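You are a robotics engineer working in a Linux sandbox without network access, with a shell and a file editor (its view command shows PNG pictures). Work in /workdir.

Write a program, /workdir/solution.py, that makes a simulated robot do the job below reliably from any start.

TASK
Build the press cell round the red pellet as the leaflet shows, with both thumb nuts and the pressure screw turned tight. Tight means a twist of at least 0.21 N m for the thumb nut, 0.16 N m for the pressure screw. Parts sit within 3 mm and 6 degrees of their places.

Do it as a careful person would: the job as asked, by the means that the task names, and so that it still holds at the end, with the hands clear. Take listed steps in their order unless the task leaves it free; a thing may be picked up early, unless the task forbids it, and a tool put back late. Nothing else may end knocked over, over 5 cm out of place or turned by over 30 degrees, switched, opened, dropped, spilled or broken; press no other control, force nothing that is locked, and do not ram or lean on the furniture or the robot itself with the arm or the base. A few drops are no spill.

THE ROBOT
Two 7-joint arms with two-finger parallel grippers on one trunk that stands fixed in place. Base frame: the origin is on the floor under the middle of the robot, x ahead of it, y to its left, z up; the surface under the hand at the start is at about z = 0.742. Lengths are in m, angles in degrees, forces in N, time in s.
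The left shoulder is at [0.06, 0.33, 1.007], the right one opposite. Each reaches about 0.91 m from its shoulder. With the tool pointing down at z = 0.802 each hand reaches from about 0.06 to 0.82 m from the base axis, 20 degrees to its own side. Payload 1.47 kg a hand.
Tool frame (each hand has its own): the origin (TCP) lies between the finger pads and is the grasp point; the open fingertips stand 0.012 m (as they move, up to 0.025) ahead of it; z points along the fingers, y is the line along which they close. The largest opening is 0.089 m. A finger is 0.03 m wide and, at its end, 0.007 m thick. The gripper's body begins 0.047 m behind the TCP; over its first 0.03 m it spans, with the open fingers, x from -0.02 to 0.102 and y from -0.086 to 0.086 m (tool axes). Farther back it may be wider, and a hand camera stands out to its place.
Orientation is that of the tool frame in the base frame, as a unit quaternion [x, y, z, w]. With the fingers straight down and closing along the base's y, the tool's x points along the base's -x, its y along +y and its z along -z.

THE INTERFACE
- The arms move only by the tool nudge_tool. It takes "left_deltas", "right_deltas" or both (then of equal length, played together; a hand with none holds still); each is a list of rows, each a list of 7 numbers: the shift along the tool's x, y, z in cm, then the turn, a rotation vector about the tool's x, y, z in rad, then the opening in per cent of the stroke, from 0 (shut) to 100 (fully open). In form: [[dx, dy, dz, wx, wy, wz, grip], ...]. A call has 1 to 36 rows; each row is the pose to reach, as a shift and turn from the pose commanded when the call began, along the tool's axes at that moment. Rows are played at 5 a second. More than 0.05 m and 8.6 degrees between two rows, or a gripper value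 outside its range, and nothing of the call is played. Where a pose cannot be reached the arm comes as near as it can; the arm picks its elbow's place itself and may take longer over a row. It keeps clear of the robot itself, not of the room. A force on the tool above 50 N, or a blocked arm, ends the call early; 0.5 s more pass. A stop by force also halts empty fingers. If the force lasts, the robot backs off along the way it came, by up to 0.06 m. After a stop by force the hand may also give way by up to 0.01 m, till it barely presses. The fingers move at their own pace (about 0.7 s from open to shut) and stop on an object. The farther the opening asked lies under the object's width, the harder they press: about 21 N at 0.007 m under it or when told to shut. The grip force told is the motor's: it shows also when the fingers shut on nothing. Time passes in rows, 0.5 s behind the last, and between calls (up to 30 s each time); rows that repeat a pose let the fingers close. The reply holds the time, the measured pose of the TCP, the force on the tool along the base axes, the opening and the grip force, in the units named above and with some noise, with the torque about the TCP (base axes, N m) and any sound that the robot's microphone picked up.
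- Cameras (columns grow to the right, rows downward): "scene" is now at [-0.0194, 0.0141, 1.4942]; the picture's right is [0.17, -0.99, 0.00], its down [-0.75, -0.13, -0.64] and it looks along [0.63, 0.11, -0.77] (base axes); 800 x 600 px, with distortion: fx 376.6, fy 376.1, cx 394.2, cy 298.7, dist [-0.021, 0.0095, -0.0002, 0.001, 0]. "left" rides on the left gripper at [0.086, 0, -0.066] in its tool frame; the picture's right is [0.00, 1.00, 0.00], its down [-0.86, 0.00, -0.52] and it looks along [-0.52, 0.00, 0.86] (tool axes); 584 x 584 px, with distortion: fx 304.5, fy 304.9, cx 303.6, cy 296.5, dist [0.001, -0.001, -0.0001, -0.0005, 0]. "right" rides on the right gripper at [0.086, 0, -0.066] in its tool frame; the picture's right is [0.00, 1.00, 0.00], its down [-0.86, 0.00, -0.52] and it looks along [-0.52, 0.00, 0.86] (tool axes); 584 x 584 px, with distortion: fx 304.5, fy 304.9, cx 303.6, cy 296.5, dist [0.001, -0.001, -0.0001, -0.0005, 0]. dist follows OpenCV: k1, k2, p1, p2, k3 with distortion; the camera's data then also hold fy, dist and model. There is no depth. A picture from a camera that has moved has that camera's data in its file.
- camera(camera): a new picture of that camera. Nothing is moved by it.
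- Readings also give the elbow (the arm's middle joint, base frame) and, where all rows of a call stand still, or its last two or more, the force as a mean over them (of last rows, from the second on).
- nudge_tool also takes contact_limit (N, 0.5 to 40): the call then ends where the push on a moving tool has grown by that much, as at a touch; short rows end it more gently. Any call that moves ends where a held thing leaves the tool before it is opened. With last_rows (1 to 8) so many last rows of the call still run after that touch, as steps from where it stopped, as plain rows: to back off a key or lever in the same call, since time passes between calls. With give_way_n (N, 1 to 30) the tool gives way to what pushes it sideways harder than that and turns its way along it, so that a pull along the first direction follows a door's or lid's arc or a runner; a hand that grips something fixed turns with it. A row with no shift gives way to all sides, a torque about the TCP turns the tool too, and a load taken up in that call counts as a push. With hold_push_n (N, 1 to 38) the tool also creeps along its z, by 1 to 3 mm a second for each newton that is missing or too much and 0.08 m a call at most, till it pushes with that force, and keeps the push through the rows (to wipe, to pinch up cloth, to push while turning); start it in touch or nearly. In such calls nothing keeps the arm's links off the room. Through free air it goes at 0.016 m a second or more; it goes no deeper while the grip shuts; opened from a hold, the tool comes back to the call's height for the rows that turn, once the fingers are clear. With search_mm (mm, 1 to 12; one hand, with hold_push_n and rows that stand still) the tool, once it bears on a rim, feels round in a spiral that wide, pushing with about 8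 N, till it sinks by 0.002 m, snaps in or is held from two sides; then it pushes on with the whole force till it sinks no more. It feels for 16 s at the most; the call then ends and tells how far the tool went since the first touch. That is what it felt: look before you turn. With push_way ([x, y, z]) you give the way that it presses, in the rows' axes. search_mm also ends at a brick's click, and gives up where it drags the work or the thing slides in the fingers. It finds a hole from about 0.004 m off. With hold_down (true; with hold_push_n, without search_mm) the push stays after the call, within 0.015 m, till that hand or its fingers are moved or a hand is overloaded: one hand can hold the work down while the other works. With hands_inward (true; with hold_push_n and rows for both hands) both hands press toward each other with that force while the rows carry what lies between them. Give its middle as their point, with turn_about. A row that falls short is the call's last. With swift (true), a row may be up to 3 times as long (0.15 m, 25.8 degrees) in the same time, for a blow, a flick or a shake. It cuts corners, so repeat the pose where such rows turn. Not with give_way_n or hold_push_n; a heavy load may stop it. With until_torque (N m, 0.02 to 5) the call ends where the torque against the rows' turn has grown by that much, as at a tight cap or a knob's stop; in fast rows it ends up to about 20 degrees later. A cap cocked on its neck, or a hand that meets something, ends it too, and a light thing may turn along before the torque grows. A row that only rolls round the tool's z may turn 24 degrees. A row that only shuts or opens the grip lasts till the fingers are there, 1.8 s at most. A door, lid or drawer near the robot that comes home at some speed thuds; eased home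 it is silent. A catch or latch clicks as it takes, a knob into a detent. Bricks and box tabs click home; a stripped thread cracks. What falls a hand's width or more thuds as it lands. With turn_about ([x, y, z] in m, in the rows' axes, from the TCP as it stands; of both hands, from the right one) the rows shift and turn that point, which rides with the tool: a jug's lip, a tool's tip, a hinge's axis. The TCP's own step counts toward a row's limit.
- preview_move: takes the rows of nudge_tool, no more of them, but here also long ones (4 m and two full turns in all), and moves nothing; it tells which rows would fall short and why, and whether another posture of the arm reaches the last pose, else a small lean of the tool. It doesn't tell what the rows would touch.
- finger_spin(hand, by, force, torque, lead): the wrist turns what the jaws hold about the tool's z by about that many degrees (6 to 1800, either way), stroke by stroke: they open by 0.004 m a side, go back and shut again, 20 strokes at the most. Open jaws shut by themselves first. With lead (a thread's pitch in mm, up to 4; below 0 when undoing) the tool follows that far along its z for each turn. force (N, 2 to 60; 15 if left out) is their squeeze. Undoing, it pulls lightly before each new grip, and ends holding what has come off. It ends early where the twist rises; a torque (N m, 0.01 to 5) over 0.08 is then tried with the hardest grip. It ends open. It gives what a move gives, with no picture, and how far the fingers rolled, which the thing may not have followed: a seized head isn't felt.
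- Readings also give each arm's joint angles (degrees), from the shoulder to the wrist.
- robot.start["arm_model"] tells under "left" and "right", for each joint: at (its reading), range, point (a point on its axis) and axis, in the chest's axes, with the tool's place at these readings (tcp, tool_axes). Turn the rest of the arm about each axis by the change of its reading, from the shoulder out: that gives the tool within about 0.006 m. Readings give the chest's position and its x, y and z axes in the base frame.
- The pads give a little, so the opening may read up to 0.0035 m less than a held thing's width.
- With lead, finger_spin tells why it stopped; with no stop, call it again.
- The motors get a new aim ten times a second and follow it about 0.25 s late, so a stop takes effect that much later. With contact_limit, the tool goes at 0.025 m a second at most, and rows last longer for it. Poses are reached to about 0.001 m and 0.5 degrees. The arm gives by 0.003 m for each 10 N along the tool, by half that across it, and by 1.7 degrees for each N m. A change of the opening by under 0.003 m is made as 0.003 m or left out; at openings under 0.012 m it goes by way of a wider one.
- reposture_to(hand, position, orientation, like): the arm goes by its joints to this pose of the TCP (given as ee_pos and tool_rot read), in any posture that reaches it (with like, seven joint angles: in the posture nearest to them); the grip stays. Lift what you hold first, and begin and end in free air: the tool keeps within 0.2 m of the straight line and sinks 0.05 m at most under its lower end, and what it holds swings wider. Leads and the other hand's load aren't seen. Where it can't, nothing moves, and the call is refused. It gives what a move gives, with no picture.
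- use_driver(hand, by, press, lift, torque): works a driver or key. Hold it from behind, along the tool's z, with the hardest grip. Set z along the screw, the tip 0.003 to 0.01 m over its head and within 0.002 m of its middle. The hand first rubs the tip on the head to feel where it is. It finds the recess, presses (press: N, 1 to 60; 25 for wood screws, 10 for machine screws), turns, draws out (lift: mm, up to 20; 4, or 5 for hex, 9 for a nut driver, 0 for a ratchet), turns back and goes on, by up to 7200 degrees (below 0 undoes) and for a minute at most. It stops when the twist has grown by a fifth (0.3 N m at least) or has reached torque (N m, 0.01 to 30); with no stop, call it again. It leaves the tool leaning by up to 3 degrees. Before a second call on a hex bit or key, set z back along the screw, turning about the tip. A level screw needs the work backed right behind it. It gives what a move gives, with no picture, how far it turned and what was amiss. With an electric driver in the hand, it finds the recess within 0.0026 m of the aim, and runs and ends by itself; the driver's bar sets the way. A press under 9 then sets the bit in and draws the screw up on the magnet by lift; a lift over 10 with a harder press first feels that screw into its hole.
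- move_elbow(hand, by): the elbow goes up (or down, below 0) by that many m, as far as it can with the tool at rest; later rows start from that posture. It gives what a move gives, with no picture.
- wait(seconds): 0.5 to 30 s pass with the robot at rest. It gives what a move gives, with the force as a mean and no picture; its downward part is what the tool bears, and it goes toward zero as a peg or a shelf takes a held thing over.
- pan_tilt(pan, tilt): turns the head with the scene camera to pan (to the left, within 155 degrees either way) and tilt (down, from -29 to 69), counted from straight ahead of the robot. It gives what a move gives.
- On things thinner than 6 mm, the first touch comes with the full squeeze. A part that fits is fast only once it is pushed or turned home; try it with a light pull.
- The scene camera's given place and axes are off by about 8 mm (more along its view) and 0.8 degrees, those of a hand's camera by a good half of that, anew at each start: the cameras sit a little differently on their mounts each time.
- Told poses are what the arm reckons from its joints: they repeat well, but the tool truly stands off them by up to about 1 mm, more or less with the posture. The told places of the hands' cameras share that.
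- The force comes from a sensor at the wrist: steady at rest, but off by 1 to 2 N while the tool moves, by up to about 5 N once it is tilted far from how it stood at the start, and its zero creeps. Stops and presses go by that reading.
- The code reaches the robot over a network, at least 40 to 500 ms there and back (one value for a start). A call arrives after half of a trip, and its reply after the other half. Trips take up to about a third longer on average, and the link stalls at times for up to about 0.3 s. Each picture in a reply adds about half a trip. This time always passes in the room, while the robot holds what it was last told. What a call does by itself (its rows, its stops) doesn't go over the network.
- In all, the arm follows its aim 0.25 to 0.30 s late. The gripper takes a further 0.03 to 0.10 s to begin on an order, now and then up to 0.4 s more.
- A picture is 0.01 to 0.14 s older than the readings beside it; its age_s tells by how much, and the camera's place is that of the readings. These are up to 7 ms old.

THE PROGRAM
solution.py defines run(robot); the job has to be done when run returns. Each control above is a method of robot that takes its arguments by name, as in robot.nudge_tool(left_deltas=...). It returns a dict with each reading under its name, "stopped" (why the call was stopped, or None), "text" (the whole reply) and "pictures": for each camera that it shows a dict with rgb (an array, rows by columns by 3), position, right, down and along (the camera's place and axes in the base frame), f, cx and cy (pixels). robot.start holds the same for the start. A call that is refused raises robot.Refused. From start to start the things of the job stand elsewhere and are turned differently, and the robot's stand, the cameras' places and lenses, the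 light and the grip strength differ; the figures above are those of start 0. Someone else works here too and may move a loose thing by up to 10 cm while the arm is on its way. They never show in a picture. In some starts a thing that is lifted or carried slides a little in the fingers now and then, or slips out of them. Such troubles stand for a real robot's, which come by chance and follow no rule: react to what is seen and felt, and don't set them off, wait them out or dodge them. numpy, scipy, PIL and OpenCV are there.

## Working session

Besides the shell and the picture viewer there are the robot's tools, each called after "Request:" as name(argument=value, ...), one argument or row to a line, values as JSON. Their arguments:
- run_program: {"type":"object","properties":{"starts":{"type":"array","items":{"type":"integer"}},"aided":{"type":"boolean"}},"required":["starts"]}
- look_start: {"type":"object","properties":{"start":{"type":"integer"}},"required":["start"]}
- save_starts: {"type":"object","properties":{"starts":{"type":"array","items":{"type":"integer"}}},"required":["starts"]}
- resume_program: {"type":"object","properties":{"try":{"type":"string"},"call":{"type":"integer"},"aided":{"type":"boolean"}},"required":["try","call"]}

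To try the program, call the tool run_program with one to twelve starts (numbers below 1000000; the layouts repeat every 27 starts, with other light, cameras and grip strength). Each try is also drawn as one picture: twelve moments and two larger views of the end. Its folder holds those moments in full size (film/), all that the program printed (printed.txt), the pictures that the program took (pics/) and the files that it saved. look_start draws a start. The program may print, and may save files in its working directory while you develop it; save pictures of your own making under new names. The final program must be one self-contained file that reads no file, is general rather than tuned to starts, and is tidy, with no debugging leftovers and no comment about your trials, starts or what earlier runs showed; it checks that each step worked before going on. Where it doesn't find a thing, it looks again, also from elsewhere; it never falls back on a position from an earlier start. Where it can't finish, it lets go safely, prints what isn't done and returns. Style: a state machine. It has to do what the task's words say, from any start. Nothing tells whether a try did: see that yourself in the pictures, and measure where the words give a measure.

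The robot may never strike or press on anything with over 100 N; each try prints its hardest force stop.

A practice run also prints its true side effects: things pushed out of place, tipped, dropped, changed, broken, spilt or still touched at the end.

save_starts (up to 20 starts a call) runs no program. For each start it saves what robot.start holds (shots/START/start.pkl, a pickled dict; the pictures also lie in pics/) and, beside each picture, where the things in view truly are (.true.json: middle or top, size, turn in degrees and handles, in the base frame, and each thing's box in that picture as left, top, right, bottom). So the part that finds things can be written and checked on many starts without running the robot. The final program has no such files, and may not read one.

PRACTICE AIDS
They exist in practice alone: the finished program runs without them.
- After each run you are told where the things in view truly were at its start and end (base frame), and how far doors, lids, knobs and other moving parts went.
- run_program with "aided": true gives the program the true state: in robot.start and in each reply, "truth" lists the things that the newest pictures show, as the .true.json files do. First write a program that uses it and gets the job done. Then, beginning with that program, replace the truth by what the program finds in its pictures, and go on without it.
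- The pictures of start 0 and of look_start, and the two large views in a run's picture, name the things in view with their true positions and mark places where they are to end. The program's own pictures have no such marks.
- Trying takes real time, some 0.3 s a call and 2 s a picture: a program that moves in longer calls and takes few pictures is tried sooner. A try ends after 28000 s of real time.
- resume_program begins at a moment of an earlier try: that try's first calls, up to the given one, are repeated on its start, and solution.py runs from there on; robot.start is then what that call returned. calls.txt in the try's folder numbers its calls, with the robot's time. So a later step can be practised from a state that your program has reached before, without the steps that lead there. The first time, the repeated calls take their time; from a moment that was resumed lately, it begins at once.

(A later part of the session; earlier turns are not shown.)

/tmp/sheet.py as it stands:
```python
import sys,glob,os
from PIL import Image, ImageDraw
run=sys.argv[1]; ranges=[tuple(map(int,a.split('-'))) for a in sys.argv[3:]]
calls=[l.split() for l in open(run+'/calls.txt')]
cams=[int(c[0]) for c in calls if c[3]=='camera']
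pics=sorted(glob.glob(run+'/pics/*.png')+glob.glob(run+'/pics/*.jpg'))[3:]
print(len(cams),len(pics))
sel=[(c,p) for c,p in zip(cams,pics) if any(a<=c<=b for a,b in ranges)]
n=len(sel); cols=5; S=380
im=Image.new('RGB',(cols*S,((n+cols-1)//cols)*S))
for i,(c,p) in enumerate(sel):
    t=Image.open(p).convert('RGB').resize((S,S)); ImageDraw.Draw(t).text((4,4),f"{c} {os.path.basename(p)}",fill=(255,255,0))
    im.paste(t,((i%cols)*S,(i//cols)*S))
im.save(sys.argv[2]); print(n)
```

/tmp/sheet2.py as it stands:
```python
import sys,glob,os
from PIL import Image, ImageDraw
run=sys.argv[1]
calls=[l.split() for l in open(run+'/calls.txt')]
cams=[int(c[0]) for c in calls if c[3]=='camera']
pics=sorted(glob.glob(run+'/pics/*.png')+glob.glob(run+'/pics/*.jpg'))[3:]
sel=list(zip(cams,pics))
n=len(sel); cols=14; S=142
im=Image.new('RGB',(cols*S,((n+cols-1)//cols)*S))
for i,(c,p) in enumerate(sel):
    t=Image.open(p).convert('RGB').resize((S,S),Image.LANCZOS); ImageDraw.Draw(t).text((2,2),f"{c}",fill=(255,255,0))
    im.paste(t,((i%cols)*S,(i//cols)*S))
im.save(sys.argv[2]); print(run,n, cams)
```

```bash
cd /workdir && for s in 223 224 225 226 227 228 229 230 231 232 233 234; do echo $s $(grep -c camera runs/055_start$s/calls.txt); done; python3 /tmp/sheet.py runs/055_start229 /tmp/m229.png 402-423; python3 /tmp/sheet.py runs/055_start232 /tmp/m232.png 78-97; python3 - <<'E'
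from PIL import Image
a=Image.open('/tmp/m229.png');b=Image.open('/tmp/m232.png')
im=Image.new('RGB',(a.width,a.height+b.height));im.paste(a,(0,0));im.paste(b,(0,a.height));im.save('/tmp/m.png')
E
sed -n 407,418p runs/055_start229/calls.txt; sed -n 82,92p runs/055_start232/calls.txt; for s in 223 224 227 228 230 233 234; do python3 /tmp/sheet2.py runs/055_start$s /tmp/a$s.png; done
```

```text
223 130
224 136
225 130
226 131
227 134
228 132
229 139
230 132
231 156
232 143
233 132
234 130
139 139
6
143 143
6
407 675.3 s camera
408 678.8 s nudge_tool
409 679.8 s nudge_tool
410 680.9 s nudge_tool
411 683.8 s nudge_tool
412 684.6 s nudge_tool
413 686.3 s nudge_tool
414 688.0 s nudge_tool
415 689.3 s nudge_tool
416 690.4 s nudge_tool
417 693.4 s nudge_tool
418 693.6 s camera
82 134.9 s camera
83 138.1 s nudge_tool
84 139.0 s nudge_tool
85 142.4 s nudge_tool
86 143.3 s nudge_tool
87 144.8 s nudge_tool
88 146.4 s nudge_tool
89 147.5 s nudge_tool
90 148.8 s nudge_tool
91 153.5 s nudge_tool
92 153.8 s camera
runs/055_start223 130 [4, 6, 8, 11, 13, 15, 21, 23, 25, 27, 40, 42, 44, 46, 49, 51, 58, 62, 64, 66, 75, 77, 80, 82, 84, 91, 95, 97, 99, 109, 111, 114, 116, 118, 124, 128, 130, 132, 141, 143, 146, 148, 150, 156, 160, 162, 164, 173, 175, 178, 180, 182, 190, 194, 196, 198, 204, 206, 209, 211, 213, 221, 225, 227, 229, 238, 240, 243, 245, 247, 255, 259, 261, 263, 271, 273, 278, 281, 283, 291, 296, 298, 300, 308, 310, 312, 315, 317, 325, 329, 331, 333, 340, 342, 345, 347, 349, 357, 361, 363, 365, 372, 374, 377, 379, 381, 390, 394, 396, 398, 418, 420, 422, 424, 426, 432, 436, 438, 440, 462, 464, 466, 468, 470, 479, 483, 484, 486, 504, 506]
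runs/055_start224 136 [4, 6, 8, 11, 13, 15, 20, 22, 24, 26, 39, 41, 43, 45, 47, 49, 59, 63, 65, 67, 75, 77, 81, 84, 86, 93, 98, 100, 102, 110, 112, 115, 117, 119, 127, 131, 133, 135, 145, 147, 150, 152, 154, 160, 164, 166, 168, 177, 179, 182, 184, 186, 192, 196, 198, 200, 208, 210, 213, 215, 217, 224, 228, 230, 232, 242, 244, 247, 249, 251, 260, 264, 266, 268, 275, 277, 282, 285, 287, 294, 298, 300, 302, 310, 312, 314, 316, 318, 326, 330, 332, 334, 341, 343, 346, 348, 350, 359, 363, 365, 367, 374, 376, 379, 381, 383, 391, 398, 401, 403, 412, 416, 418, 420, 426, 431, 449, 451, 453, 455, 457, 466, 470, 472, 474, 497, 499, 501, 503, 505, 515, 519, 521, 523, 540, 542]
runs/055_start227 134 [4, 6, 8, 11, 13, 15, 20, 22, 24, 26, 37, 39, 41, 43, 46, 48, 56, 60, 62, 64, 73, 75, 78, 80, 82, 89, 93, 95, 97, 108, 110, 113, 115, 117, 125, 129, 131, 133, 142, 144, 147, 149, 151, 159, 163, 165, 167, 173, 175, 178, 180, 182, 188, 192, 194, 196, 203, 205, 208, 210, 212, 220, 224, 226, 228, 236, 238, 241, 243, 245, 252, 256, 258, 260, 270, 272, 276, 280, 282, 289, 293, 295, 297, 303, 305, 307, 309, 311, 320, 324, 326, 328, 334, 336, 339, 341, 343, 351, 355, 357, 359, 366, 368, 371, 373, 375, 384, 387, 389, 399, 403, 405, 407, 429, 431, 433, 435, 437, 444, 449, 451, 453, 459, 480, 482, 484, 486, 488, 495, 500, 502, 504, 520, 522]
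runs/055_start228 132 [4, 6, 8, 11, 13, 15, 20, 22, 24, 26, 39, 41, 43, 45, 48, 50, 57, 61, 63, 65, 75, 77, 80, 82, 84, 91, 95, 97, 99, 109, 111, 114, 116, 118, 124, 128, 130, 132, 140, 142, 146, 148, 150, 157, 161, 163, 165, 176, 178, 181, 183, 185, 192, 196, 198, 200, 207, 209, 213, 215, 217, 223, 227, 229, 231, 240, 242, 245, 247, 249, 257, 261, 263, 265, 276, 278, 282, 286, 288, 294, 298, 300, 302, 308, 315, 317, 319, 321, 323, 331, 335, 337, 339, 346, 348, 351, 353, 355, 363, 367, 369, 371, 378, 380, 383, 385, 387, 393, 397, 399, 401, 421, 423, 425, 427, 429, 436, 440, 442, 444, 450, 474, 476, 478, 480, 482, 488, 492, 494, 496, 516, 518]
runs/055_start230 132 [4, 6, 8, 11, 13, 15, 20, 22, 24, 26, 38, 40, 42, 44, 47, 49, 57, 61, 63, 65, 70, 77, 79, 82, 84, 86, 92, 97, 99, 101, 109, 111, 114, 116, 118, 127, 131, 133, 135, 143, 145, 148, 150, 152, 160, 165, 167, 169, 179, 181, 184, 186, 188, 196, 201, 203, 205, 212, 214, 217, 219, 221, 230, 234, 236, 238, 245, 247, 251, 253, 255, 264, 269, 271, 273, 281, 283, 287, 291, 293, 300, 304, 306, 308, 313, 321, 323, 325, 327, 329, 337, 341, 343, 345, 353, 355, 358, 360, 362, 371, 375, 377, 379, 387, 389, 392, 394, 396, 402, 406, 408, 410, 432, 434, 436, 438, 440, 447, 451, 453, 455, 480, 482, 484, 486, 488, 496, 500, 501, 503, 520, 522]
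runs/055_start233 132 [4, 6, 8, 11, 13, 15, 20, 22, 24, 26, 39, 41, 43, 45, 48, 50, 58, 62, 64, 66, 75, 77, 81, 83, 85, 93, 97, 99, 101, 109, 111, 115, 117, 120, 122, 130, 134, 136, 138, 143, 153, 155, 159, 161, 163, 171, 175, 177, 179, 186, 188, 191, 193, 195, 203, 207, 209, 211, 219, 221, 224, 226, 228, 235, 239, 241, 243, 252, 254, 257, 259, 261, 267, 272, 274, 276, 283, 285, 289, 292, 294, 302, 306, 308, 310, 316, 318, 320, 322, 324, 332, 336, 338, 340, 347, 349, 352, 354, 356, 363, 367, 369, 371, 378, 380, 383, 385, 387, 395, 399, 401, 403, 424, 426, 428, 430, 432, 441, 445, 447, 449, 476, 478, 480, 482, 484, 493, 497, 499, 501, 520, 522]
runs/055_start234 130 [4, 6, 8, 11, 13, 15, 20, 22, 24, 26, 37, 39, 41, 43, 46, 48, 57, 61, 63, 65, 76, 78, 81, 83, 85, 93, 97, 99, 101, 111, 113, 116, 118, 120, 130, 134, 136, 138, 146, 148, 151, 153, 155, 162, 166, 168, 170, 178, 180, 184, 186, 188, 194, 198, 200, 202, 209, 211, 214, 216, 218, 224, 228, 230, 232, 238, 240, 243, 245, 247, 256, 260, 262, 264, 274, 276, 280, 283, 285, 293, 298, 300, 302, 310, 312, 314, 316, 318, 326, 330, 332, 334, 342, 344, 347, 349, 351, 359, 363, 365, 367, 375, 377, 380, 383, 385, 393, 397, 399, 401, 430, 432, 434, 436, 438, 444, 448, 450, 452, 477, 479, 481, 483, 485, 493, 497, 499, 501, 519, 521]
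```

View /tmp/m.png

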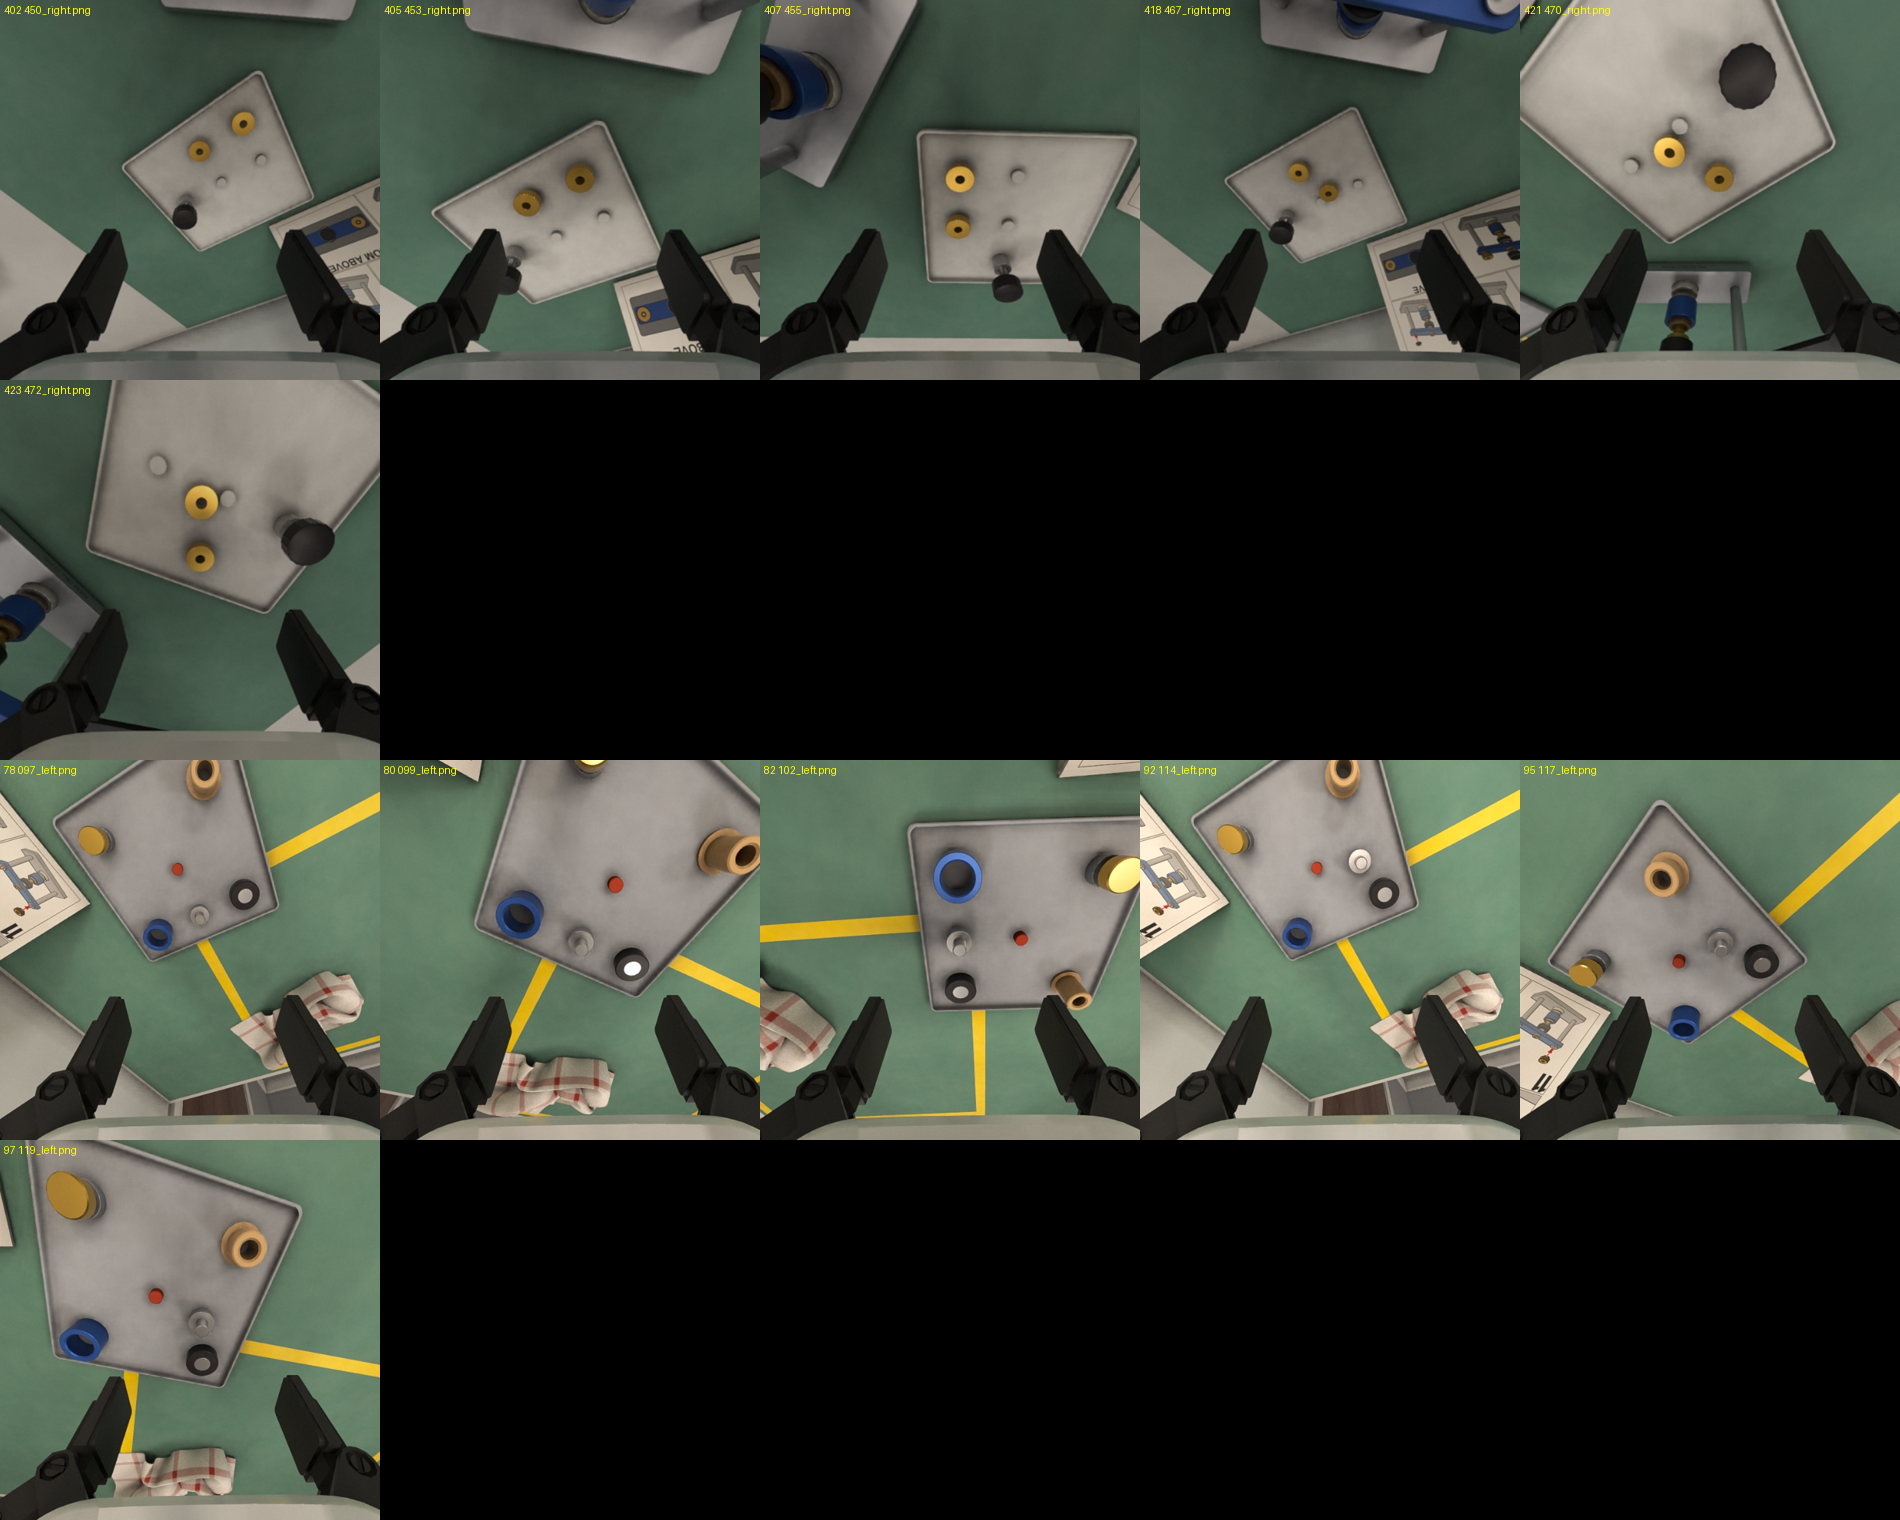

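```bash
cd /workdir && python3 /tmp/sheet.py runs/055_start227 /tmp/m227.png 371-389; python3 -m py_compile solution.py && md5sum solution.py
```

```text
134 134
6
9ffd6758893832b699f28b39e781c60b  solution.py
```

View /tmp/m227.png

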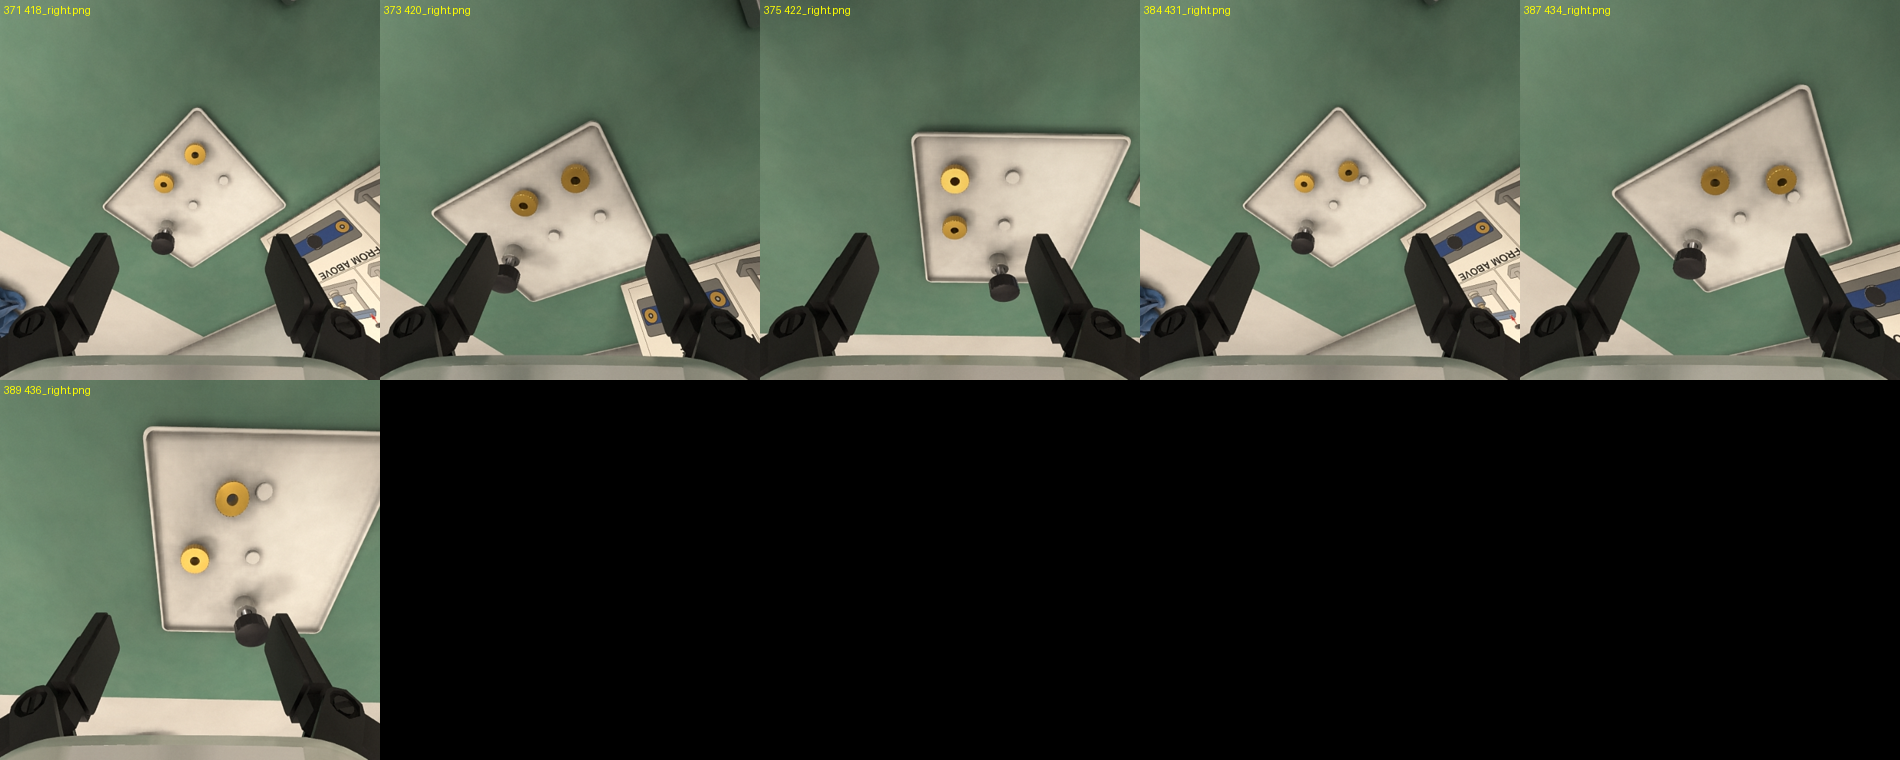

